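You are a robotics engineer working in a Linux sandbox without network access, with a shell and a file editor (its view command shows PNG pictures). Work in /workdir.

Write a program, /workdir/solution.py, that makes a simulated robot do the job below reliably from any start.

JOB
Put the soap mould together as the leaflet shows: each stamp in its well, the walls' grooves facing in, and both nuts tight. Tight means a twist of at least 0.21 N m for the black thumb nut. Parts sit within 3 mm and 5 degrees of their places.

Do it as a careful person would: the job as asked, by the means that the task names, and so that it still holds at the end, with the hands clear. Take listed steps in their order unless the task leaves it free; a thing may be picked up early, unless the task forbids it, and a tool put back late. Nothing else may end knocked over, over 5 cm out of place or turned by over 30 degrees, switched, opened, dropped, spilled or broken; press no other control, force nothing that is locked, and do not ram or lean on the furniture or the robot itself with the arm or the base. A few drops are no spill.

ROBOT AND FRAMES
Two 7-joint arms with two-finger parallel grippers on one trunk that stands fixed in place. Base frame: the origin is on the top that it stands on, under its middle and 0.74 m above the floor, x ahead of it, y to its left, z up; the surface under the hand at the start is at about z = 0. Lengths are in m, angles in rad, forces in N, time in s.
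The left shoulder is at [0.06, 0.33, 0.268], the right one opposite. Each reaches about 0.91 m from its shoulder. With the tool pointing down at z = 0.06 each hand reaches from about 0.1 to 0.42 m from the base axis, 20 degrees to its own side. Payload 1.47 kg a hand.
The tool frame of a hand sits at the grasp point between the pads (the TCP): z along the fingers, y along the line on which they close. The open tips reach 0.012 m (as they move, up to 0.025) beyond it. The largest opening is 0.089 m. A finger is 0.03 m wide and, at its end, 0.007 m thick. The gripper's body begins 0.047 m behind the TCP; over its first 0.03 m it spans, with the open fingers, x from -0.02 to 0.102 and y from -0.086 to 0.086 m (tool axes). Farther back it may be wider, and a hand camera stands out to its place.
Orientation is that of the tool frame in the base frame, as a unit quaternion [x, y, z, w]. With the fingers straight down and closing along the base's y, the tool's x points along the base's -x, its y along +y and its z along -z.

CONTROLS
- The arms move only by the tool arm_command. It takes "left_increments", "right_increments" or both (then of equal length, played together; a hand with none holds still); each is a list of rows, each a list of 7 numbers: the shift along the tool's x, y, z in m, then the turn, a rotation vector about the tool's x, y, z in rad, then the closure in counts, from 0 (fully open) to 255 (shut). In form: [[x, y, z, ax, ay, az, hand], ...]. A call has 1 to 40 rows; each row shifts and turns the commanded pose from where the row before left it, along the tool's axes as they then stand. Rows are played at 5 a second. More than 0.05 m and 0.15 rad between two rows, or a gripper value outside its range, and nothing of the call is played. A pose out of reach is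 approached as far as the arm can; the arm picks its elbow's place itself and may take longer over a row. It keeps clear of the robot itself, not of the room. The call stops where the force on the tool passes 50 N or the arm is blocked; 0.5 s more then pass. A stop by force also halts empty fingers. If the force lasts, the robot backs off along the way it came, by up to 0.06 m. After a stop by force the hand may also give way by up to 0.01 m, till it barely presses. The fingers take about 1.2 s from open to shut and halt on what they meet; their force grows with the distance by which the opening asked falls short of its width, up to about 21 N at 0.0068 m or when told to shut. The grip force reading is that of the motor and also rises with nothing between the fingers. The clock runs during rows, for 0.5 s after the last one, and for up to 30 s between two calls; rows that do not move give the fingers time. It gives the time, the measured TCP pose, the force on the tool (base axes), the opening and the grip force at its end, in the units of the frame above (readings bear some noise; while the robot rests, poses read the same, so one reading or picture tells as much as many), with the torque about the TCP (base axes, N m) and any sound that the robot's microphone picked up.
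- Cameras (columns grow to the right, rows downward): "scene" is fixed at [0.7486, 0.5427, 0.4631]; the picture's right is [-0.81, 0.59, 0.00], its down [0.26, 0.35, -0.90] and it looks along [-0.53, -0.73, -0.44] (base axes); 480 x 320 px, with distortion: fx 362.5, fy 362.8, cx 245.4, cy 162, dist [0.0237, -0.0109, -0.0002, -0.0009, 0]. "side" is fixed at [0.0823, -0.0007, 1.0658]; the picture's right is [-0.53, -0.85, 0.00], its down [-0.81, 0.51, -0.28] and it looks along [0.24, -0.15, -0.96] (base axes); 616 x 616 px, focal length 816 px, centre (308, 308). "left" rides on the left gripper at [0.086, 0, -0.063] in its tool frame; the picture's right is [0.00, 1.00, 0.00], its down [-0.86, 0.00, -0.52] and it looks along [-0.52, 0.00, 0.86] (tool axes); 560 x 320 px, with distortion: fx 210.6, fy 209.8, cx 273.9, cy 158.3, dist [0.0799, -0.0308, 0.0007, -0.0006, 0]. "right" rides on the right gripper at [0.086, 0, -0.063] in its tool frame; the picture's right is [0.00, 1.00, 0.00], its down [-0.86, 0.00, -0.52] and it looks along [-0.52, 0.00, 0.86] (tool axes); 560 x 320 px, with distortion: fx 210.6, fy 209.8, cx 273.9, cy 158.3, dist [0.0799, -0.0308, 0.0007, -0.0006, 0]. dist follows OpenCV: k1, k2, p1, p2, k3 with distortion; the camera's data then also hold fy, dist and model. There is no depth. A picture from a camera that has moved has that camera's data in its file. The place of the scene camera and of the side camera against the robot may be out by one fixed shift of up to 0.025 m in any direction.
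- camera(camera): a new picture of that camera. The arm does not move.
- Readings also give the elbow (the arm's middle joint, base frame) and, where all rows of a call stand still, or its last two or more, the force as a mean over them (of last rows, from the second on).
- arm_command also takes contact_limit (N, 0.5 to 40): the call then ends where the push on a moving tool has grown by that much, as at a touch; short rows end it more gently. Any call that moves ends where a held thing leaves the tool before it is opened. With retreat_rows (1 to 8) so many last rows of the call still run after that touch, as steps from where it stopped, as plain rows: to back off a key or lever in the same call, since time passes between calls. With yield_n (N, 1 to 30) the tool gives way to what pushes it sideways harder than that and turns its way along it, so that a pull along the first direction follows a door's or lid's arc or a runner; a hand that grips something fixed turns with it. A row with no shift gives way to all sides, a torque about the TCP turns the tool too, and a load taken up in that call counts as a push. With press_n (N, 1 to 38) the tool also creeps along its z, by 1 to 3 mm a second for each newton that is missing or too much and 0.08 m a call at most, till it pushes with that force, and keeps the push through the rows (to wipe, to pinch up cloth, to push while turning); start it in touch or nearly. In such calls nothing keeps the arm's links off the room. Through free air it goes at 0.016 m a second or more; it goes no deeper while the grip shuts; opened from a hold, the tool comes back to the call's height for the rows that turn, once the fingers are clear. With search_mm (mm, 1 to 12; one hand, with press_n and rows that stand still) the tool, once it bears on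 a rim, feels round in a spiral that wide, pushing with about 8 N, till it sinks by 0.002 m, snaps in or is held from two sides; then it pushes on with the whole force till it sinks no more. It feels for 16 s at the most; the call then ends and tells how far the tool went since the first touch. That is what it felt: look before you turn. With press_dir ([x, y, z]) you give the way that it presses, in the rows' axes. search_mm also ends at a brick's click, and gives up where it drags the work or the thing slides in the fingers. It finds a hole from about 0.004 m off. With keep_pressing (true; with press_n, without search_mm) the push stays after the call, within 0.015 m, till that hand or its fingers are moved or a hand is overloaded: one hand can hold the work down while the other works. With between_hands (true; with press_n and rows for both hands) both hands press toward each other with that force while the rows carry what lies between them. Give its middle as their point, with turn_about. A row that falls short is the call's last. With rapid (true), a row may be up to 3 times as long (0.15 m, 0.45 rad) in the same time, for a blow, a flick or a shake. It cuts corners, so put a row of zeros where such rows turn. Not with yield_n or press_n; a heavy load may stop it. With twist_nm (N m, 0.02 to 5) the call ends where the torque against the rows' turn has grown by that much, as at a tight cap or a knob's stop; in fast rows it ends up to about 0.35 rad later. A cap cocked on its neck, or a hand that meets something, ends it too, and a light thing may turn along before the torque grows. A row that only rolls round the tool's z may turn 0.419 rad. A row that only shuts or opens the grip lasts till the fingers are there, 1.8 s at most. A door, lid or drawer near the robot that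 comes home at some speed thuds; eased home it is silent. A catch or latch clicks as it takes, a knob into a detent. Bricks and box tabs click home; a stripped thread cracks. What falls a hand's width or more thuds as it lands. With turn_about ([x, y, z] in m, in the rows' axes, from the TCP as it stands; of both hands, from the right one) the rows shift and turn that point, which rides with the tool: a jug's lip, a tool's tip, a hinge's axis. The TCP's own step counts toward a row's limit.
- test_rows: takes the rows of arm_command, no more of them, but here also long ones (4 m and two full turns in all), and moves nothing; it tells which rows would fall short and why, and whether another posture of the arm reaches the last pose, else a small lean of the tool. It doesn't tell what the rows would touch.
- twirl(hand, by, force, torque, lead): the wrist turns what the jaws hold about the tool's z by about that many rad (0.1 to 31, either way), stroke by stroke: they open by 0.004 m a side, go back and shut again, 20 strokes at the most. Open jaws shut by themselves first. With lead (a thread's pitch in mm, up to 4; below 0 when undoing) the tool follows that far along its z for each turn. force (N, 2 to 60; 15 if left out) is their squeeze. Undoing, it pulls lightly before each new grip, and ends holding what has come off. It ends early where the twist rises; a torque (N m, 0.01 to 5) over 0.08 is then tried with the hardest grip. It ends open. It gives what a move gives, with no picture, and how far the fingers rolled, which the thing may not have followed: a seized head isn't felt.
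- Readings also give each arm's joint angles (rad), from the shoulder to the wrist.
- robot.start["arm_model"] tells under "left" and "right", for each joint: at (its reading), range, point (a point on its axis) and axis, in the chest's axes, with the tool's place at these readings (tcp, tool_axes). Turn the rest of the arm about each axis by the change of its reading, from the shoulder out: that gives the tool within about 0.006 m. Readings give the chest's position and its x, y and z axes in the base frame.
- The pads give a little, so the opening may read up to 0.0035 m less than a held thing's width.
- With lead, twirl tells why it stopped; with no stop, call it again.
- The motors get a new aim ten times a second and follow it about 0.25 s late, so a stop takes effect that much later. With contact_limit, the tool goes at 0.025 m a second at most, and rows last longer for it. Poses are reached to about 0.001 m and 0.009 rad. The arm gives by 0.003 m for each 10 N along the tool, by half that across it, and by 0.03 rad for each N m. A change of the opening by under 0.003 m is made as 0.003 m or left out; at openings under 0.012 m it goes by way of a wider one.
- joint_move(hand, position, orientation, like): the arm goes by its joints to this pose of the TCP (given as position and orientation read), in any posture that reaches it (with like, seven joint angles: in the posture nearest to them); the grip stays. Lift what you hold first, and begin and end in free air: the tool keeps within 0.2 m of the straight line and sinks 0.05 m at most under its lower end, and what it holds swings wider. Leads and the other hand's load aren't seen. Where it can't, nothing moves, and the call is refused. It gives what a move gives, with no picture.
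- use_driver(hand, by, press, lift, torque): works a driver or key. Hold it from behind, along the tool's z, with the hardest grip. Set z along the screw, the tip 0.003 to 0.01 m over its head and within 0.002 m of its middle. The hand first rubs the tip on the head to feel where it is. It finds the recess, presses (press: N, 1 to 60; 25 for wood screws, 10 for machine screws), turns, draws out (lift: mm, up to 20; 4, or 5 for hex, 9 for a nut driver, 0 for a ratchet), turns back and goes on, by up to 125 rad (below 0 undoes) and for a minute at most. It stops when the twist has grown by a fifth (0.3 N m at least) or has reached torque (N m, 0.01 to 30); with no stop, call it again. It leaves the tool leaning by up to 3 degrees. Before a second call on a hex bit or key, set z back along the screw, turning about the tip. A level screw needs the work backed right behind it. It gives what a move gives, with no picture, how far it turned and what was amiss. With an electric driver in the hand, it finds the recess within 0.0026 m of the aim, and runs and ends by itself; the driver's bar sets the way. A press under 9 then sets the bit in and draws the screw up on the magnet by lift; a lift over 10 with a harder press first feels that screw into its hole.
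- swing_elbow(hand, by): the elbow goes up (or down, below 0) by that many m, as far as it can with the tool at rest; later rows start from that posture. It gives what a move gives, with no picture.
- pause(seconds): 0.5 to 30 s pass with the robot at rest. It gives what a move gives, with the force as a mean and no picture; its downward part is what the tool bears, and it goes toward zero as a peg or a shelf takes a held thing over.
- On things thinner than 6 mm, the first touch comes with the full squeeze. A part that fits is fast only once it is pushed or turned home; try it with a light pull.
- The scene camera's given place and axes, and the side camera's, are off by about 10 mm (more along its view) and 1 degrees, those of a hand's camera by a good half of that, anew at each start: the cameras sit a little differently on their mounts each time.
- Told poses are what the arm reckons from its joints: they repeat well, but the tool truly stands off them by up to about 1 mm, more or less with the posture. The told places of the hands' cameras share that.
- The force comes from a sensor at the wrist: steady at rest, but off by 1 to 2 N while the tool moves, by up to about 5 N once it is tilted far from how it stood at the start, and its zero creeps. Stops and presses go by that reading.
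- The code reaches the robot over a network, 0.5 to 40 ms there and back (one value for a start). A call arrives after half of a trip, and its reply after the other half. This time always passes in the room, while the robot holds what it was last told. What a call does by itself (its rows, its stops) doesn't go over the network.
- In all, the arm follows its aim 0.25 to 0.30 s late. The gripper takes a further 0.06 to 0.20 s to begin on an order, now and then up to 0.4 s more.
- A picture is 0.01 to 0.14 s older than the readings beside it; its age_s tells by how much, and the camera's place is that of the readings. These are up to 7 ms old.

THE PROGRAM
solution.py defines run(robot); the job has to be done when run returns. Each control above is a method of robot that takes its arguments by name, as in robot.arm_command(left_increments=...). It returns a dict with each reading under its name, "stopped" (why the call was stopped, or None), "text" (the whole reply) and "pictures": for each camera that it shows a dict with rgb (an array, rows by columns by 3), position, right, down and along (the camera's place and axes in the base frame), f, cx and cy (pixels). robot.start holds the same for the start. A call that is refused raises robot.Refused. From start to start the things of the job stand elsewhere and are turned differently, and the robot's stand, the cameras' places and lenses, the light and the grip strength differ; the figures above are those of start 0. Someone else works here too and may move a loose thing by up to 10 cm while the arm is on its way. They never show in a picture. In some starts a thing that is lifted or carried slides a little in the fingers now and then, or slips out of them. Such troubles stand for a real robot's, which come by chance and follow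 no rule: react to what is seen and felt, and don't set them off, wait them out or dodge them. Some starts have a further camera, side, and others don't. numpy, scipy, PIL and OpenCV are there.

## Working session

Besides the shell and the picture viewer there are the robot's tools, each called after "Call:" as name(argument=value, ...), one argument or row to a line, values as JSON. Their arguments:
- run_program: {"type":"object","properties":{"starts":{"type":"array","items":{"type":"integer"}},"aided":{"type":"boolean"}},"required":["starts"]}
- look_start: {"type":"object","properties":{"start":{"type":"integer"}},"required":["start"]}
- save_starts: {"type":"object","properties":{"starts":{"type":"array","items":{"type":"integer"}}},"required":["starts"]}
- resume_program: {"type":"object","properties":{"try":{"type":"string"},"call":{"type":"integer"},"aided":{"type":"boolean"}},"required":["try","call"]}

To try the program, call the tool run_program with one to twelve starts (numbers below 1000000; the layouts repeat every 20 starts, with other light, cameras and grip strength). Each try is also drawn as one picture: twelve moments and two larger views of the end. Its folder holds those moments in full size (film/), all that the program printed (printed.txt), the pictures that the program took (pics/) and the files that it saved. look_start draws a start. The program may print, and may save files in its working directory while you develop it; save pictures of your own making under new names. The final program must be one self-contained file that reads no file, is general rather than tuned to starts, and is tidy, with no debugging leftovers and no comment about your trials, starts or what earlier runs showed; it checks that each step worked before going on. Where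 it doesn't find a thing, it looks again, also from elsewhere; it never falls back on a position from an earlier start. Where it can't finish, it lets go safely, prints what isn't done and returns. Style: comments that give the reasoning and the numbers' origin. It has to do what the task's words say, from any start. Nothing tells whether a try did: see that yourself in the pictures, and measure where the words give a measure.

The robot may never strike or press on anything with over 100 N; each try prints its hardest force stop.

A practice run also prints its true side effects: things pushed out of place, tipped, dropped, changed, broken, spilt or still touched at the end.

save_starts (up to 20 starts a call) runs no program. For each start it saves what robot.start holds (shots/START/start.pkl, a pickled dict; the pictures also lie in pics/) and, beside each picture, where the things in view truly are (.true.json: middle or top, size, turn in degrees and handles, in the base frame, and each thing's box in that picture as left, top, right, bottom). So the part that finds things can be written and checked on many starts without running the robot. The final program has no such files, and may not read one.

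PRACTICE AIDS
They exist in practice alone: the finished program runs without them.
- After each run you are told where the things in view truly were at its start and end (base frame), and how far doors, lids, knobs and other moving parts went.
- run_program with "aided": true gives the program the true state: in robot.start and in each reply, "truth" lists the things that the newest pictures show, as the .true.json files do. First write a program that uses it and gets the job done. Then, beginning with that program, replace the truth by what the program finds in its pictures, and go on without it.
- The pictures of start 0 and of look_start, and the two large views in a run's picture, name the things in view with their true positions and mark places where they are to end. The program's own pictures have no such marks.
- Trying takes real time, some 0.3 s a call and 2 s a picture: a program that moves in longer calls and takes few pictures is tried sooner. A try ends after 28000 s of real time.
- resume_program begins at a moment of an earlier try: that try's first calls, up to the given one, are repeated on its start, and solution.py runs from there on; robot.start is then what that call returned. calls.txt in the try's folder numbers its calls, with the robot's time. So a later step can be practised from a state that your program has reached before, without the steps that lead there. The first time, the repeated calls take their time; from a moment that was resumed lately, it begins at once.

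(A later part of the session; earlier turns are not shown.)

```bash
cd /workdir && sed -n 401,735p src/60_job.py
```

```text
            dev("  stopped short", short, hand.reply["stopped"])  # dev
            if short > 0.4 * clear:
                self.barred.append((hand, hold.tool))
                hand.move(shift(*0.03 * way) @ hand.aim)
                raise Mishap(f"the fingers did not get down beside the {kind.name}")
            hand.move(shift(*(short + MM) * way) @ tool, settle=1)
        if min(clear, kind.width + kind.height - grip.width) < 5 * MM:
            # The rounded tips ride over a thin thing unless they graze what it lies on, so they feel for
            # that. They reach farther as they shut.
            hand.move(shift(*-4 * MM * way) @ tool, pace=MM, contact_limit=2)
            dev("  felt", hand.pose[:3, 3] - tool[:3, 3], hand.force)  # dev
            hand.move(raised(hand.pose, tip_reach(grip.width) - tip_reach(hold.opening) - 0.8 * MM), settle=1)
        self.close_on(hand, kind, grip, tool, rough)
        self.loose.remove(thing)
        if not hand.move(raised(hand.aim, 0.03), pace=0.01, contact_limit=8):
            self.loose.append(thing)
            self.let_go(hand, hold.opening)
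            raise Mishap(f"the {kind.name} is caught")
        hand.rise()

    def close_on(self, hand, kind, grip, tool, rough=False):
        """Shuts the fingers on a part for which 'tool' is the grip's pose, and notes how it is held."""
        opening = hand.opening
        hand.open_to(0)
        dev("  shut", hand.opening, hand.force, hand.torque)  # dev
        less, more = (np.inf, np.inf) if rough else (3.5 * MM, 2 * MM)
        if not max(grip.width - less, grip.width / 2) < hand.opening < grip.width + more:
            self.barred.append((hand, tool))
            hand.open_to(opening)
            hand.move(hand.aim @ shift(z=-0.03), pace=0.01)
            raise Mishap(f"the fingers did not get the {kind.name}")
        # The pads centre and square the part; along them it is where the tool truly stood.
        off = six_of(inv(tool) @ hand.pose) * [1, 0, 1, 0, 1, 0]
        hand.load = Load(kind, grip, inv(grip.tool @ step(off)))

    def seat(self, hand):
        """Puts the load into a free seat and lets go of it there; gives that seat."""
        load, kind = hand.load, hand.load.kind
        for attempt in range(4):
            hold = self.target(kind, hand).hold(hand, load.grip)
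            if not hold:
                break
            local = inv(self.bases[hand]) @ hold.tool @ inv(load.grip.tool)
            views = self.inspect(hand, self.bases[hand][:3, 3], 0.26) if attempt else []
            self.hover(hold, self.bases[hand] @ local @ inv(load.pose))
            hand.move(hand.aim, settle=1)
            views.append(hand.look())
            if kind is not NUT:
                load.follow(views[-1])
            base = self.sight_base(views)
            if base is not None and (self.set_on_stud if kind is NUT else self.insert)(hand, base @ local):
                self.let_go(hand, hold.opening)
                return min(kind.seats, key=lambda seat: np.linalg.norm((seat - local)[:3, 3]))
            hand.move(raised(hand.aim, 0.02), pace=0.005)
        raise Mishap(f"the {kind.name} did not go into its seat")

    def insert(self, hand, pose):
        """Feels the load down to a pose; tells whether it may be let go there.

        The guides leave 0.6 mm a side, less than the arm's steps, so where the part catches it is
        rubbed round in small circles. From about 3 N at its end, a plate swings in the fingers.
        """
        load, kind, entry = hand.load, hand.load.kind, hand.load.kind.entry
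        hand.move(raised(pose, entry + 0.01) @ inv(load.pose), pace=0.02, settle=2)
        free = hand.force
        if load.follow(hand.look()):
            hand.move(raised(pose, entry + 0.01) @ inv(load.pose), settle=2)
        tool, level, blocked, rounds = pose @ inv(load.pose), np.inf, False, 0
        for _ in range(12):
            if not blocked:
                hand.move(raised(tool, -6 * MM), MM, contact_limit=1.5 if level == np.inf else 2)
                dev("  feed", hand.pose[:3, 3] - tool[:3, 3], hand.force - free, hand.torque, bool(hand.reply["stopped"]))  # dev
                height = (hand.pose - tool)[2, 3]
                if height < 2.5 * MM:
                    return True
                rounds, level = rounds * (height > level - 3 * MM), height
            # Deep in its guides a part has little room, and it may be home already.
            if rounds >= (2 if level < 0.01 and not kind.round else len(CIRCLES)):
                break
            if (rounds % 2 or level < entry - 5 * MM) and not kind.round and load.follow(hand.look()):
                break
            # Eight rows make a circle. The later rounds also turn the part to and fro by about the arm's step.
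            middle, radius = raised(tool, level - 1.8 * MM), CIRCLES[rounds]
            hand.play([shift(radius * np.cos(k * np.pi / 4), radius * np.sin(k * np.pi / 4), max(0, 0.8 - k / 10) * MM)
                       @ turned_about(middle, pose[:3, 3], bool(rounds) * 0.4 * DEG * np.sin(k * np.pi / 8))
                       for k in range(1, 17)] + [middle] * 3)
            rounds += 1
            dev("  rubbed", radius, hand.pose[:3, 3] - tool[:3, 3], hand.force - free, hand.torque)  # dev
            # A side force that is more than friction comes from the guides and points to their middle.
            aside = (hand.force - free) * [1, 1, 0]
            if np.linalg.norm(aside) > 2:
                pose, tool, middle = (shift(*unit(aside) * min(np.linalg.norm(aside) / 4, 1.5) * MM) @ some
                                      for some in (pose, tool, middle))
                hand.move(middle, settle=2)
                dev("  aside", hand.pose[:3, 3] - tool[:3, 3], hand.force - free, hand.torque)  # dev
            blocked = (hand.force - free)[2] > 1.5
        # Whether a part that got this far is caught, or has sunk in the fingers and is home, shows once it is let go.
        return level < 0.01

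    def set_on_stud(self, hand, pose):
        """Feels a nut down onto its stud; tells whether it may be let go there.

        The thread takes it from 2 mm off, but as the fingers shut, its flutes may roll it along them by
        up to 4 mm. In a picture that looks just like sinking in the fingers; the touch tells which it is.
        """
        tool = pose @ inv(hand.load.pose)
        hand.move(raised(tool, 0.014), pace=0.02, settle=2)
        view = hand.look()
        known, seen = (apply(view.tool, held[:3, 3]) for held in (hand.load.pose, hand.load.seen_in(view)))
        sight, sunk = unit(seen - view.pose[:3, 3]), known[2] - seen[2]
        hand.move(raised(tool, -6 * MM), MM, contact_limit=1.5)
        height = (hand.pose - tool)[2, 3]
        unexplained = sunk - np.median([sunk, 0, height * (abs(height) > 1.5 * MM)])
        rolled = unexplained * sight / sight[2] * [1, 1, 0]
        dev("  on stud", hand.pose[:3, 3] - tool[:3, 3], hand.force, sunk, rolled)  # dev
        # A pixel covers 0.6 mm there.
        if 0.8 * MM / abs(sight[2]) < np.linalg.norm(rolled) < 5 * MM:
            hand.move(shift(*-rolled) @ raised(hand.aim, MM), settle=1)
            hand.move(shift(*-rolled) @ raised(tool, -6 * MM), MM, contact_limit=1.5)
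            dev("  on stud", hand.pose[:3, 3] - tool[:3, 3], hand.force)  # dev
        return height < 0.01

    def let_go(self, hand, opening):
        hand.open_to(opening)
        hand.move(shift(*0.03 * way_out(hand.aim)) @ hand.aim, pace=0.01)

    def put_down(self, hold):
        """Sets the load down by touch, on the table or on felt."""
        hand, load = hold.hand, hold.hand.load
        tool = hold.tool @ inv(hold.grip.tool) @ inv(load.pose)
        self.hover(hold, tool)
        hand.move(raised(tool, 0.012), pace=0.005, settle=2, contact_limit=2.5)
        hand.move(raised(tool, -FELT - 8 * MM), pace=1.5 * MM, contact_limit=2.5)
        self.loose.append(Thing(load.kind, hand.pose @ load.pose))
        self.let_go(hand, hold.opening)

    def unload(self, hand):
        """Frees a hand of a part that it could not fit."""
        for site in itertools.chain(self.spare_sites(hand.load.kind, hand, None), [self.origin]):
            hold = site.hold(hand, hand.load.grip)
            if hold:
                return self.put_down(hold)
        raise Impasse(f"there is no place to put the {hand.load.kind.name} down")

    def hand_over(self, take, leave, tool, pose):
        """Passes the load to the other hand, whose 'tool' pose on the part is given."""
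        giver, taker, kind = take.hand, leave.hand, take.hand.load.kind
        self.go(giver, pose @ inv(giver.load.pose))
        taker.open_to(leave.grip.width + 0.02)
        self.parked.discard(taker)
        part = giver.pose @ giver.load.pose
        taker.travel(part @ tool @ shift(z=-0.07), self.tall_things() + moved(giver.boxes(), giver.pose))
        views = []
        for back in (0.07, 0.035):
            taker.move(part @ tool @ shift(z=-back), settle=2)
            views.append(taker.look())
            seen = fit(views, kind.shape, part, [3 * MM] * 3 + [2 * DEG] * 3, (10, 7, 5, 3, 2, 1.5),
                       moved(gripper_boxes(giver.opening), giver.pose))
            dev("  offered", inv(giver.pose @ giver.load.pose) @ seen.pose, seen.support, seen.count)  # dev
            if seen.support > DOUBTFUL:
                part = seen.pose
        if not taker.move(part @ tool, pace=0.004, settle=2, contact_limit=4):
            dev("  taker stopped", taker.reply["text"])  # dev
            taker.move(taker.aim @ shift(z=-0.07))
            raise Mishap(f"the hands could not pass the {kind.name}")
        self.close_on(taker, kind, leave.grip, part @ tool)
        giver.open_to(take.opening)
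        giver.move(giver.aim @ shift(z=-0.07), pace=0.015)
        self.park(giver, moved(taker.boxes(), taker.pose))

    def stroke_starts(self, seat, left, opening):
        """The holds from which a hand can twirl a nut that is 'left' above its seat."""
        for hand, yaw in itertools.product(self.hands, np.arange(0, 360, 15) * DEG):
            # The tips go 11 mm down the nut's side, and so stay 6 mm above the bar.
            place = (self.bases[hand] @ seat)[:3, 3] + (left + NUT.height / 2 - 11 * MM + tip_reach(NUT.width)) * EZ
            tools = [pointing_down(place, yaw - part * STROKE) for part in (0, 0.5, 1)]
            room = min(clearance(moved(gripper_boxes(opening), tool), self.tall_things()) for tool in tools)
            if room <= 0.005 or is_barred(self.barred, hand, tools[0]):
                continue
            postures = [hand.posture(tool) for tool in tools]
            if all(joints is not None for joints in postures) and postures[0][6] < postures[2][6]:
                swivel = max(abs(joints[2]) for joints in postures)
                cost = abs(postures[1][6]) + 0.05 / room + 6 * swivel + (hand in self.parked)
                yield Hold(hand, None, tools[0], opening, cost, postures[0])

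    def tighten(self, seat, left):
        """Runs a nut down the thread that is left; gives the hand that did it and whether the twist was reached."""
        opening = NUT.width + 0.014
        hold = min(self.stroke_starts(seat, left, opening), key=lambda hold: hold.cost, default=None)
        if not hold:
            raise Impasse("no hand can turn a nut on its stud")
        hand, start = hold.hand, hold.tool
        hand.rise()
        hand.open_to(opening)
        self.hover(hold, start)
        if not hand.move(start, pace=0.005, settle=1, contact_limit=4):
            return hand, False
        # 8 mm of thread take 40 rad; half as much again allows for a late bite.
        rolled, tight = 0.0, False
        for _ in range(int(60 / STROKE)):
            hand.move(raised(start, -min(left, rolled * PITCH * MM / (2 * np.pi))))
            reply = hand.twirl(by=STROKE, lead=PITCH, torque=TWIST)
            rolled += reply.get("fingers rolled", 0)
            if reply["stopped"]:
                tight = "torque asked for" in reply["stopped"]
                break
        dev("  twirl", rolled, hand.pose[:3, 3] - start[:3, 3], hand.force, hand.joints, reply["stopped"])  # dev
        self.let_go(hand, opening)
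        return hand, tight

    def sits(self, thing, hand, seat, above=0.0):
        """Whether a thing was seen in a seat, or up to so far above it, within the 3 mm and 5 degrees allowed."""
        offs = [inv(self.bases[hand] @ seat) @ thing.pose @ alike for alike in thing.kind.alike]
        return thing.quality > DOUBTFUL and any(
            np.linalg.norm(off[:3, 3] - np.clip(off[2, 3], 0, above) * EZ) < 2.8 * MM
            and min(off[2, 2], 1 if thing.kind.round else off[0, 0]) > np.cos(4.5 * DEG) for off in offs)

    def check(self, hand, kind, seat):
        """Looks from three sides at a part that was let go in a seat; gives it as it is seen."""
        pose = self.bases[hand] @ seat
        hand.move(raised(hand.aim, 0.04), settle=2)
        views = [hand.look()] + self.inspect(hand, pose[:3, 3], 0.19)
        seen = examine(views, kind, pose, [3 * MM] * 3 + [4 * DEG] * 3, self.mould(hand, wells=True), (4, 3, 2, 1.5))
        dev("  check", kind.name, inv(pose) @ seen.pose, seen.quality, seen.count)  # dev
        if seen.quality > DOUBTFUL:
            self.tell_face(seen, views)
        return seen

    def fetch(self, thing, views):
        """Takes a thing; gives the hand that holds it fit for its seat, or None if it was only moved."""
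        kind, near = thing.kind, views[0].hand
        hands = sorted(self.hands, key=lambda hand: hand is not near)
        grips, source, target = grips_of(kind), self.source(thing, near), self.target(kind, near, thing)
        self.origin = source
        way = direct_way(hands[:1], grips, source, target) or direct_way(hands[1:], grips, source, target)
        if way:
            take, leave = way
            dev("direct", kind.name, take.hand.name, take.grip.tool, take.opening, take.cost, take.joints, leave.cost)  # dev
            self.pick(thing, take, views)
            return take.hand
        # A disc on its edge is laid flat first, which also shows which way up it is.
        way = thing.pose[2, 2] < (-0.7 if kind.round else 0.7) and handover_way(hands, grips, source, target)
        if way:
            take, leave, tool, pose = way
            dev("handover", kind.name, take.hand.name, take.grip.tool, tool, pose)  # dev
            self.pick(thing, take, views)
            self.hand_over(take, leave, tool, pose)
            return leave.hand
        # Else it is moved to where there is room, or failing that, so are its nearest neighbours.
        gaps = {other: clearance(other.boxes(), thing.boxes()) for other in self.loose if other is not thing}
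        for other in [thing] + sorted((other for other in gaps if gaps[other] < 0.03), key=gaps.get):
            if self.set_aside(other, hands, views):
                return None
        raise Mishap(f"there is no way to take the {kind.name} where it lies")

    def set_aside(self, thing, hands, views):
        """Takes a thing to a free place, if there is a way to."""
        for rough, hand in itertools.product((False, True), hands):
            self.origin = self.source(thing, views[0].hand, rough)
            for site in itertools.islice(self.spare_sites(thing.kind, hand, thing), 4):
                way = direct_way([hand], grips_of(thing.kind), self.origin, site)
                if way:
                    dev("spare", thing.kind.name, rough, way[0].grip.tool, way[0].tool, way[0].opening, way[1].tool)  # dev
                    self.pick(thing, way[0], views, rough)
                    self.put_down(way[1])
                    return True
        return False

    def fit_part(self, kind):
        """One attempt at bringing a part of a kind into the mould."""
        for hand in self.hands:
            if hand.load:
                self.unload(hand)
        # Failing again and again, a thing may lie otherwise than it seemed.
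        for thing in [thing for thing in self.loose if thing.kind is kind and thing.failures > 1]:
            self.lose(thing)
        thing, views = self.locate(kind)
        thing.failures += 1
        hand, left = views[0].hand, NUT.entry * (kind is NUT)
        # An earlier attempt may have left it in place after all, or part of the way down its thread.
        seat = next((seat for seat in self.free_seats(kind) if self.sits(thing, hand, seat, left)), None)
        if seat is None:
            hand = self.fetch(thing, views)
            if not hand:
                return
            seat = self.seat(hand)
            # It counts as loose until it has been seen to sit right.
            thing.pose = raised(self.bases[hand] @ seat, left)
            self.loose.append(thing)
        else:
            left = np.clip(thing.place[2] - BASE_TOP - seat[2, 3], 0, left)
        hand, tight = self.tighten(seat, left) if kind is NUT else (hand, True)
        seen = self.check(hand, kind, seat)
        thing.pose = seen.pose
        if not (tight and self.sits(seen, hand, seat)):
            raise Mishap(f"the {kind.name} does not sit right" if tight else "the nut is not tight")
        self.loose.remove(thing)
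        self.seated.append(Thing(kind, seat))

    def assemble(self):
        self.get_bearings()
        for kind in KINDS:
            for _ in range(ATTEMPTS * len(kind.seats)):
                try:
                    if self.free_seats(kind):
                        self.fit_part(kind)
                except (Mishap, self.robot.Refused) as mishap:
                    print(f"Trying again: {mishap}.")
                    dev("MISHAP", mishap, getattr(mishap, "pose", ""))  # dev
                    if isinstance(mishap, Slip):
                        self.lost[mishap.kind] = mishap.pose[:3, 3]
            if self.free_seats(kind):
                raise Impasse(f"a {kind.name} could not be fitted")

    def withdraw(self):
        for hand in sorted(self.hands, key=lambda hand: not hand.load):
            try:
                if hand.load:
                    self.unload(hand)
                self.park(hand)
            except (Mishap, Impasse, self.robot.Refused) as trouble:
                print(f"The {hand.name} hand stays where it is: {trouble}.")


def run(robot):
    robot = recorder(robot)  # dev
    job = Job(robot)
    try:
        job.assemble()
    except (Mishap, Impasse, robot.Refused) as trouble:
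        missing = [f"{len(job.free_seats(kind))} x {kind.name}" for kind in KINDS if job.free_seats(kind)]
        print(f"Giving up: {trouble}. Not fitted: {', '.join(missing)}.")
    else:
        print("The mould is together and both nuts are tight.")
    job.withdraw()
```

View /workdir/runs/030_start227/film.png

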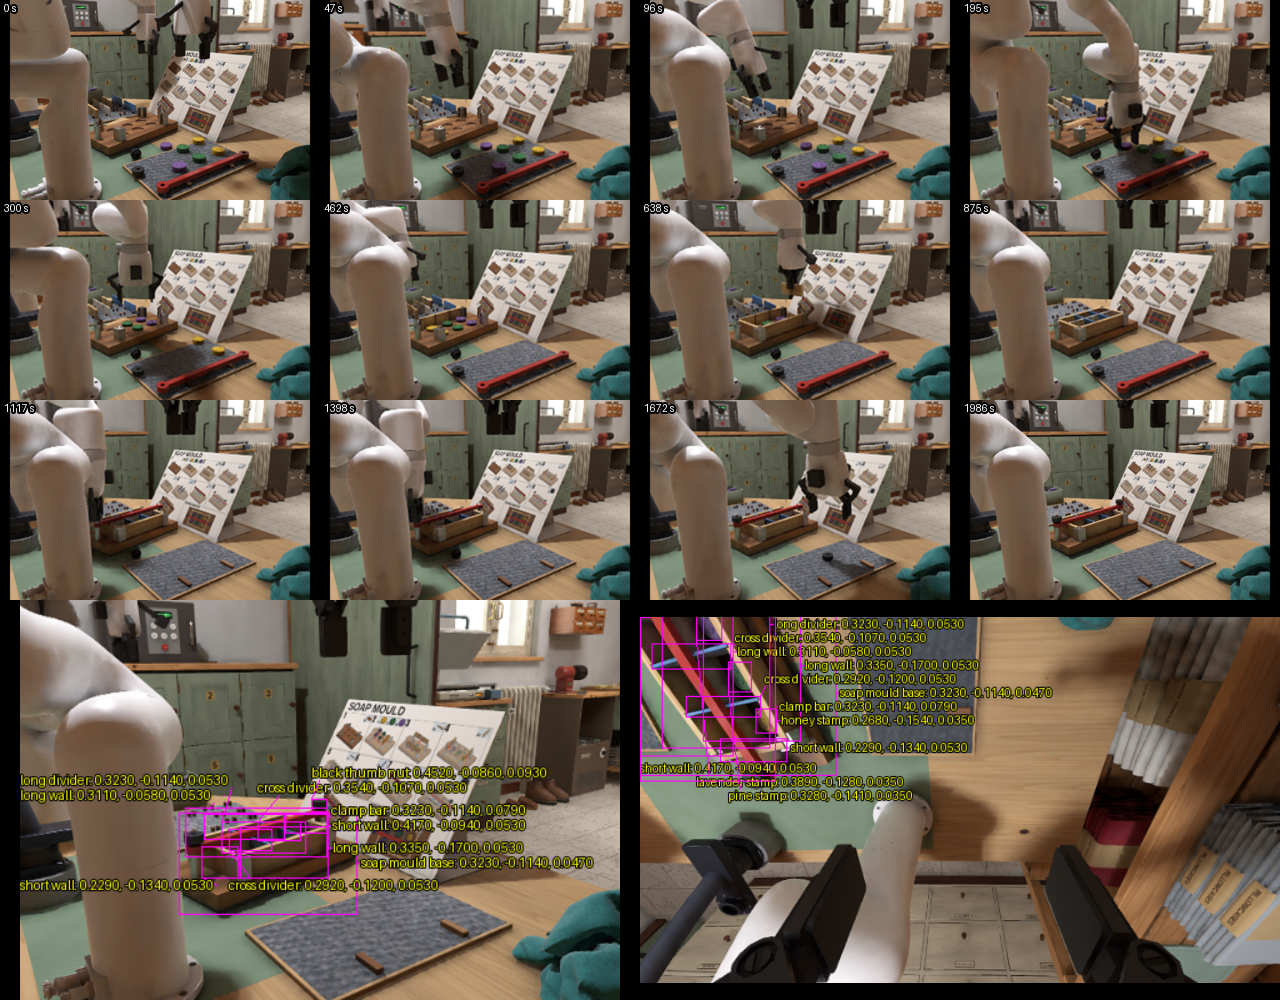

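```bash
cd /workdir && cat > endfilm.py <<'E'
import glob,sys,cv2,numpy as np
ims=[]
for d in sorted(glob.glob(f'runs/{sys.argv[1]}_start*')):
    if len(sys.argv)>2 and d.split('start')[1] not in sys.argv[2:]: continue
    im=cv2.imread(d+'/film.png')
    if im is None: continue
    im=cv2.resize(im[600:1000,0:640],(512,320),interpolation=cv2.INTER_AREA); cv2.putText(im,d.split('start')[1],(20,24),0,0.8,(0,255,255),2); ims.append(im)
while len(ims)%3: ims.append(np.zeros_like(ims[0]))
cv2.imwrite('v/a.png',np.vstack([np.hstack(ims[i:i+3]) for i in range(0,len(ims),3)]))
E
python endfilm.py 030; for d in runs/030_*; do echo == $d; cat $d/printed.txt | cut -c1-200 | head -12; done
```

```text
== runs/030_start214
Trying again: there is no way to take the thumb nut where it lies.
Trying again: there is no way to take the thumb nut where it lies.
Trying again: the fingers did not get the thumb nut.
Trying again: the fingers did not get the thumb nut.
Trying again: the fingers did not get the thumb nut.
Giving up: a thumb nut is nowhere to be seen. Not fitted: 2 x thumb nut.
== runs/030_start220
The mould is together and both nuts are tight.
== runs/030_start221
Trying again: the cross divider slipped out of the fingers.
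The mould is together and both nuts are tight.
== runs/030_start222
The mould is together and both nuts are tight.
== runs/030_start224
The mould is together and both nuts are tight.
== runs/030_start225
The mould is together and both nuts are tight.
== runs/030_start227
Trying again: the honey stamp is no longer where it was.
Trying again: the clamp bar slipped out of the fingers.
The mould is together and both nuts are tight.
== runs/030_start229
The mould is together and both nuts are tight.
== runs/030_start230
The mould is together and both nuts are tight.
== runs/030_start233
Trying again: the pine stamp is no longer where it was.
Trying again: the short wall slipped out of the fingers.
The mould is together and both nuts are tight.
== runs/030_start234
The mould is together and both nuts are tight.
== runs/030_start237
The mould is together and both nuts are tight.
```

View /workdir/v/a.png

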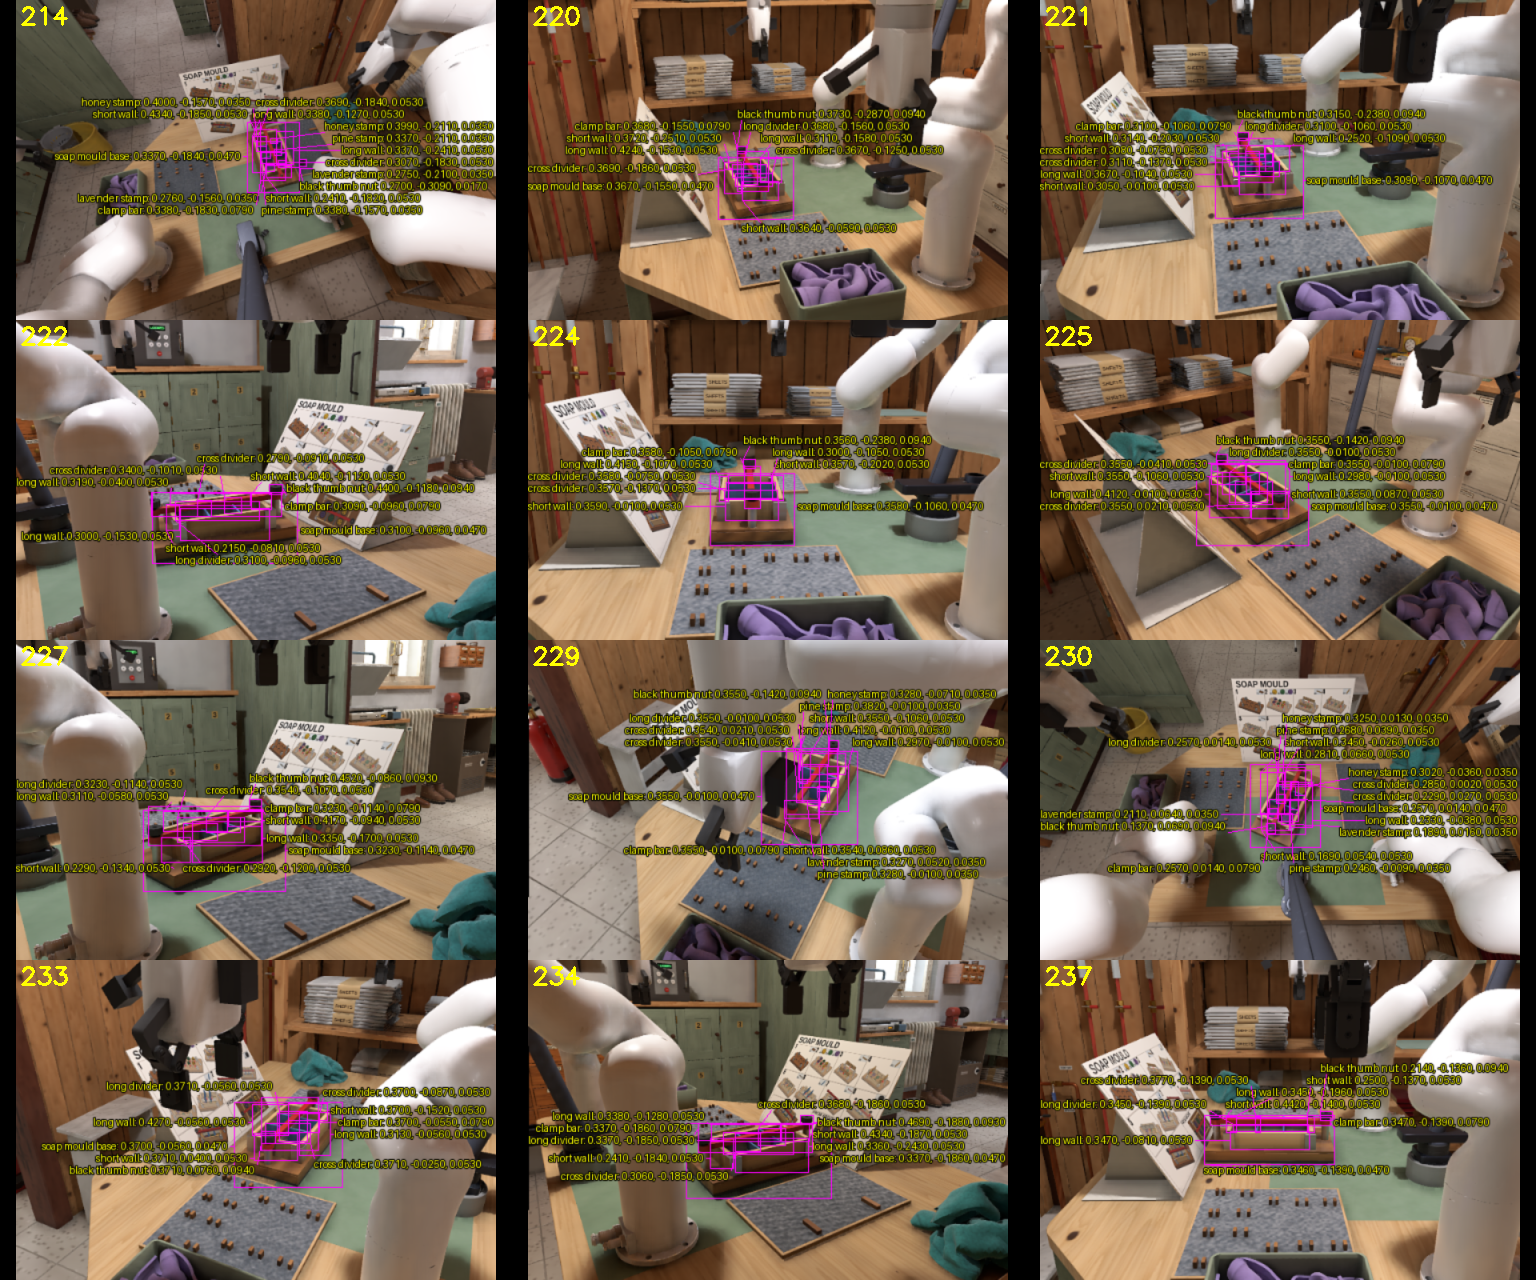

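Call:
look_start(
  start=227,
)

```text
t: 0.0
left_position: [0.5189, 0.1035, 0.2637]
left_orientation: [0.0, 1.0, 0.0, 0.0]
left_ft_force: [0.0, 0.0, 0.0]
left_wrist_torque: [0.0, 0.0, 0.0]
left_opening: 0.0888
left_finger_force: 0.1
left_joint angles: [0.07, 0.131, 0.414, 1.794, -0.056, 1.229, -2.642]
left_elbow: [0.144, 0.303, 0.5521]
right_position: [0.4003, -0.3218, 0.2865]
right_orientation: [-0.002, 1.0, -0.003, -0.002]
right_ft_force: [0.0, 0.0, 0.0]
right_wrist_torque: [0.0, 0.0, 0.0]
right_opening: 0.0888
right_finger_force: 0.0
right_joint angles: [1.11, -0.756, -0.799, 2.285, -0.522, 1.461, -2.611]
right_elbow: [0.0158, -0.5031, 0.5061]
chest position: [-0.0001, 0.0, 0.2679]
chest axes: [[1.0, 0.0004, 0.0], [-0.0004, 1.0, 0.0], [0.0, 0.0, 1.0]]
pictures: runs/036_start227/pics/000_scene.png, runs/036_start227/pics/000_right.png, runs/036_start227/pics/000_left.png, runs/036_start227/pics/000_side.png
```

View /workdir/runs/036_start227/pics/000_side.png

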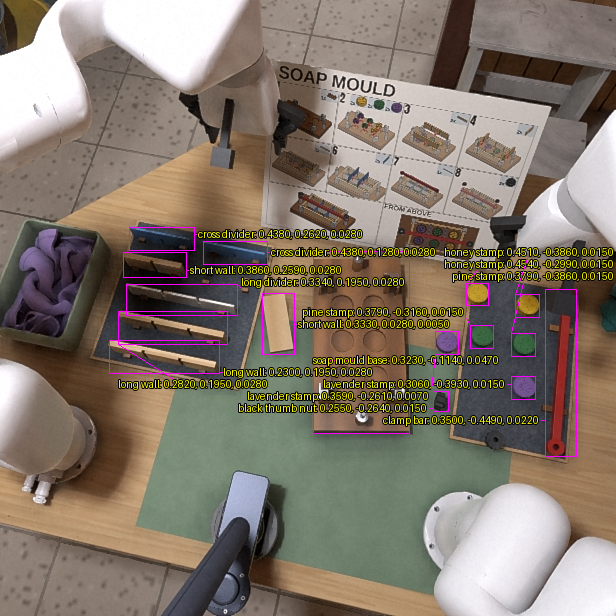

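View /workdir/runs/036_start227/pics/000_scene.png

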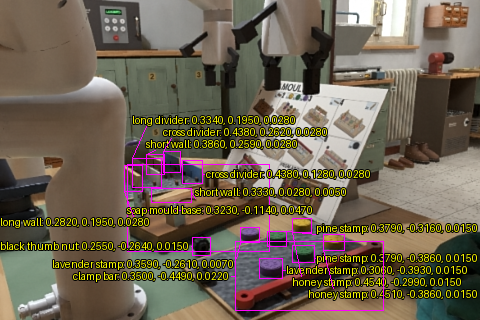

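```bash
cd /workdir && cat src/55_grips.py; ls runs/036_start227 runs/036_start227/pics; ls runs/031_start214 runs/024_start172 runs/020_start102; du -sh runs shots v
```

```text
# --------------------------------------------------------------------------------------
# Choosing grips
# --------------------------------------------------------------------------------------

class Grip:
    """A way to hold a part: the tool's pose in the part's frame and the width between the pads."""

    def __init__(self, tips, width, cost, straight):
        self.tool, self.width, self.cost, self.straight = tips @ shift(z=-tip_reach(width)), width, cost, straight


DOWN = turn(EX, np.pi)


def disc_grips(kind):
    """Grips across a disc from either face, the deepest first, and grips by its faces."""
    # A stamp stands 9.5 mm out of its well, and the tips have to stay above the base.
    upper, lower = ((13, 9, 6), (14, 11)) if kind is NUT else ((8, 6, 4.5), (8, 6, 4.5))
    for face, depths in ((DOWN, upper), (np.eye(4), lower)):
        for lean in np.array([0, 12, -12, 24, -24, 36, -36, 50, -50, 70, -70, 90]) * DEG:
            on_edge = abs(lean) > 60 * DEG
            for rank, depth in enumerate(depths):
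                past = (depth * MM - kind.height / 2) * np.cos(lean) + on_edge * (6 - 1.5 * rank) * MM
                # Sideways, the low corner of a leaning finger comes nearer to the middle. A disc on its
                # edge may stand against something, which the fingers have to stay in front of.
                for aside in {0, 8 * np.sign(lean), 12 * on_edge, -12 * on_edge}:
                    yield Grip(face @ turn(EY, lean) @ shift(aside * MM, 0, past), kind.width,
                               rank ** 2 + abs(lean) + abs(aside) / 25, lean == 0)
    if kind is NUT:     # held by its hub, it leaves the wheel free for the other hand
        yield Grip(shift(z=(HUB_HEIGHT - 0.8) * MM - kind.height / 2), 2 * HUB_RADIUS * MM, 1, True)
    for (rank, depth), aside in itertools.product(enumerate((20, 12, 6)), (0, 10, -10, 17, -17)):
        yield Grip(turn(EX, np.pi / 2) @ shift(aside * MM, 0, kind.width / 2 - depth * MM) @ DOWN, kind.height,
                   1 + rank ** 2 + (aside / 8) ** 2, False)


def long_grips(kind):
    """Grips on each side of a wall, divider or bar. Grips off the middle dodge neighbours."""
    end = kind.length / 2 - 10 * MM
    offsets = [x for x in np.array([0, 14, 27, 40, 55]) * MM if x < end - 5 * MM]
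    if kind is not BAR:     # its eyes are wider than the rest
        offsets += [end, end + 12 * MM]
    offsets = {side * x for x in offsets for side in (-1, 1)}
    leans = np.array([0, 10, -10, 20, -20, 30, -30]) * DEG
    for quarter in range(4):
        width, height = (kind.height, kind.width) if quarter % 2 else (kind.width, kind.height)
        # The shallowest grip keeps the fingers' ribs out of a narrow gap.
        depths = sorted({min(depth * MM, height - 1.2 * MM) for depth in (18, 13, 7)}, reverse=True)
        for (rank, depth), offset, lean, yaw in itertools.product(enumerate(depths), offsets, leans, (0, np.pi)):
            tips = turn(EX, quarter * np.pi / 2) @ shift(offset, 0, height / 2 - depth) @ turn(EZ, yaw)
            cost = 1.5 * rank ** 2 + (offset / 0.03) ** 2 + abs(lean) + 15 * (abs(offset) > end)
            yield Grip(tips @ DOWN @ turn(EY, lean), width, cost, lean == 0)


@cache
def grips_of(kind):
    """Every grip that is worth a try. Leaning about the closing line takes the wrist away from the
    shoulder for parts close to it."""
    return list(disc_grips(kind) if kind.round else long_grips(kind))


class Hold:
    """A hand at a part: the tool's pose, the arm's posture, how wide the fingers open there, and a cost."""

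    def __init__(self, hand, grip, tool, opening, cost, joints=None):
        self.hand, self.grip, self.tool, self.opening, self.cost, self.joints = hand, grip, tool, opening, cost, joints


def is_barred(barred, hand, tool):
    return any(other is hand and distance(bad, tool) < 8 * MM for other, bad in barred)


class Site:
    """Where a part is to be taken or left: the poses it may have there and what stands around.

    'gaps' are the gaps between pad and part to try for the open fingers, the widest first. If the
    pose only stands in for the part's true one, its true boxes are given as 'askew'.
    """

    def __init__(self, kind, poses, obstacles, floor, gaps, barred=(), costs=None, steepest=42 * DEG, askew=()):
        self.kind, self.floor, self.gaps, self.barred, self.steepest = kind, floor, gaps, barred, steepest
        self.askew = list(askew)
        self.poses = np.array([pose @ alike for pose in poses for alike in kind.alike])
        self.costs = np.repeat(costs or [0] * len(poses), len(kind.alike))
        place = poses[0][:3, 3]
        self.obstacles = [box for box in obstacles
                          if np.linalg.norm((box.pose[:3, 3] - place)[:2]) < np.linalg.norm(box.half) + 0.3]

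    def tools(self, grip):
        """The tool's poses for a grip that come from above, with the cost of their slant."""
        tools = self.poses @ grip.tool
        tilts, slopes = np.arccos(np.clip(-tools[:, 2, 2], -1, 1)), np.arcsin(abs(tools[:, 2, 1]).clip(0, 1))
        # Across a disc, there is always a level line to close along.
        across = self.kind.round and grip.width > self.kind.height
        good = (tilts < self.steepest) & (slopes < (9 * DEG if across else self.steepest))
        costs = self.costs + (tilts / (20 * DEG)) ** 2 + (slopes / (6 * DEG)) ** 2 * self.kind.round
        return list(zip(tools[good], costs[good]))

    def least(self, grip):
        return min((cost for _, cost in self.tools(grip)), default=np.inf)

    def hold(self, hand, grip, limit=np.inf):
        """The cheapest hold with a grip that is free and in reach, or None."""
        holds = []
        for tool, cost in self.tools(grip):
            if (cost > limit or lowest(moved(finger_boxes(grip.width), tool)) < self.floor
                    or is_barred(self.barred, hand, tool)):
                continue
            cost += (hand.wrist_turn(tool) / 2.4) ** 4
            # Things that are not looked for, as the bin, are up to 0.07 high.
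            cost += (max(0, 0.075 - lowest([CAMERA_BOX.moved(tool)])) / 0.02) ** 2
            for gap in self.gaps:
                opening = max(grip.width + 2 * gap, 0.0135)   # narrower openings are reached by way of a wider one
                room = clearance(moved(gripper_boxes(opening), tool), self.obstacles + self.askew)
                # Nothing else may be caught between the fingers as they shut.
                widths = np.arange(grip.width, opening - 6 * MM, 0.012)
                shutting = (moved(finger_boxes(width), tool) for width in widths)
                if room > min(1.2 * MM, gap / 2) and all(clearance(boxes, self.obstacles) > -MM for boxes in shutting):
                    holds.append(Hold(hand, grip, tool, opening, cost + (5 * MM / min(room, gap + MM, 0.012)) ** 2))
                    if room > gap:
                        break
        for hold in sorted((hold for hold in holds if hold.cost < limit), key=lambda hold: hold.cost):
            hold.joints = hand.posture(hold.tool)
            # The arm also has to get above it, with the part hanging out of its 18 mm deep grip.
            tips = lowest(moved(finger_boxes(grip.width), hold.tool))
            above = raised(hold.tool, SAFE + self.kind.height - tips - 0.018)
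            if hold.joints is not None and hand.posture(above, hold.joints) is not None:
                hold.cost += 6 * abs(hold.joints[2]) + (max(0, hold.joints[3] - 2.95) / 0.12) ** 2
                return hold
        return None


def direct_way(hands, grips, source, target):
    """The cheapest pair of holds that takes a part from one site to another in one grip, or None."""
    best, limit = None, np.inf
    for least, grip in sorted(((grip.cost + source.least(grip) + target.least(grip), grip) for grip in grips),
                              key=lambda pair: pair[0]):
        for hand in hands:
            if least + 1 >= limit:
                return best
            take = source.hold(hand, grip, limit - grip.cost)
            leave = take and target.hold(hand, grip, limit - grip.cost - take.cost)
            if leave and grip.cost + take.cost + leave.cost < limit:
                best, limit = (take, leave), grip.cost + take.cost + leave.cost
    return best


def best_holds(hand, grips, site, most):
    holds = []
    for grip in sorted(grips, key=lambda grip: grip.cost + site.least(grip)):
        if len(holds) < most and np.isfinite(site.least(grip)):
            holds += filter(None, [site.hold(hand, grip)])
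    return holds


def meeting(first, second):
    """A pose for a part, midway between the arms, at which each hand can have its tool pose on it."""
    (_, left), (_, right) = sorted((first, second), key=lambda pair: -pair[0].side)
    across = unit(right[:3, 2] - left[:3, 2])
    upright = np.eye(4)
    upright[:3, :3] = Rotation.align_vectors([EY], [across])[0].as_matrix()
    poses = [shift(0.36, 0, 0.23) @ turn(EY, angle * DEG) @ upright for angle in range(0, 360, 15)]
    # The hands should come from above and have their cameras turned away from the arms.
    for pose in sorted(poses, key=lambda pose: (pose @ (left + right))[2, 2] - 0.2 * (pose @ (left + right))[0, 0])[:8]:
        if all(hand.posture(pose @ tool @ shift(z=back)) is not None
               for hand, tool in (first, second) for back in (0, -0.07)):
            return pose
    return None


def handover_way(hands, grips, source, target):
    """For a part that lies on its side or upside down: a hold to take it, a grip for the other hand
    from the side that is to be up, and the part's pose as it changes hands. None if there is none."""
    kind, options = source.kind, []
    straight = [grip for grip in grips if grip.straight]
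    for giver, taker in (hands, hands[::-1]):
        leaves = best_holds(taker, straight, target, 10)
        for take in best_holds(giver, grips if kind.round else straight, source, 60) if leaves else ():
            giving = moved(gripper_boxes(take.opening) + finger_boxes(take.grip.width), take.grip.tool)
            for leave, alike in itertools.product(leaves, kind.alike):
                tool, width = alike @ leave.grip.tool, leave.grip.width
                room = clearance(giving, moved(gripper_boxes(width + 0.02) + finger_boxes(width), tool))
                if room > 2 * MM:
                    cost = take.cost + 0.1 * take.grip.cost + leave.cost + leave.grip.cost + (0.02 / room) ** 2
                    options.append((cost, take, leave, tool))
    for _, take, leave, tool in sorted(options, key=lambda option: option[0])[:40]:
        pose = meeting((take.hand, take.grip.tool), (leave.hand, tool))
        if pose is not None:
            return take, leave, tool, pose
    return None
runs/036_start227:
pics

runs/036_start227/pics:
000_left.json
000_left.png
000_right.json
000_right.png
000_scene.json
000_scene.png
000_side.json
000_side.png
runs/020_start102:
calls.txt
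dev.txt
film.png
printed.txt
solution.py

runs/024_start172:
calls.txt
dev.txt
film.png
printed.txt
solution.py

runs/031_start214:
calls.txt
dev.txt
film.png
printed.txt
solution.py
407M	runs
79M	shots
29M	v
```

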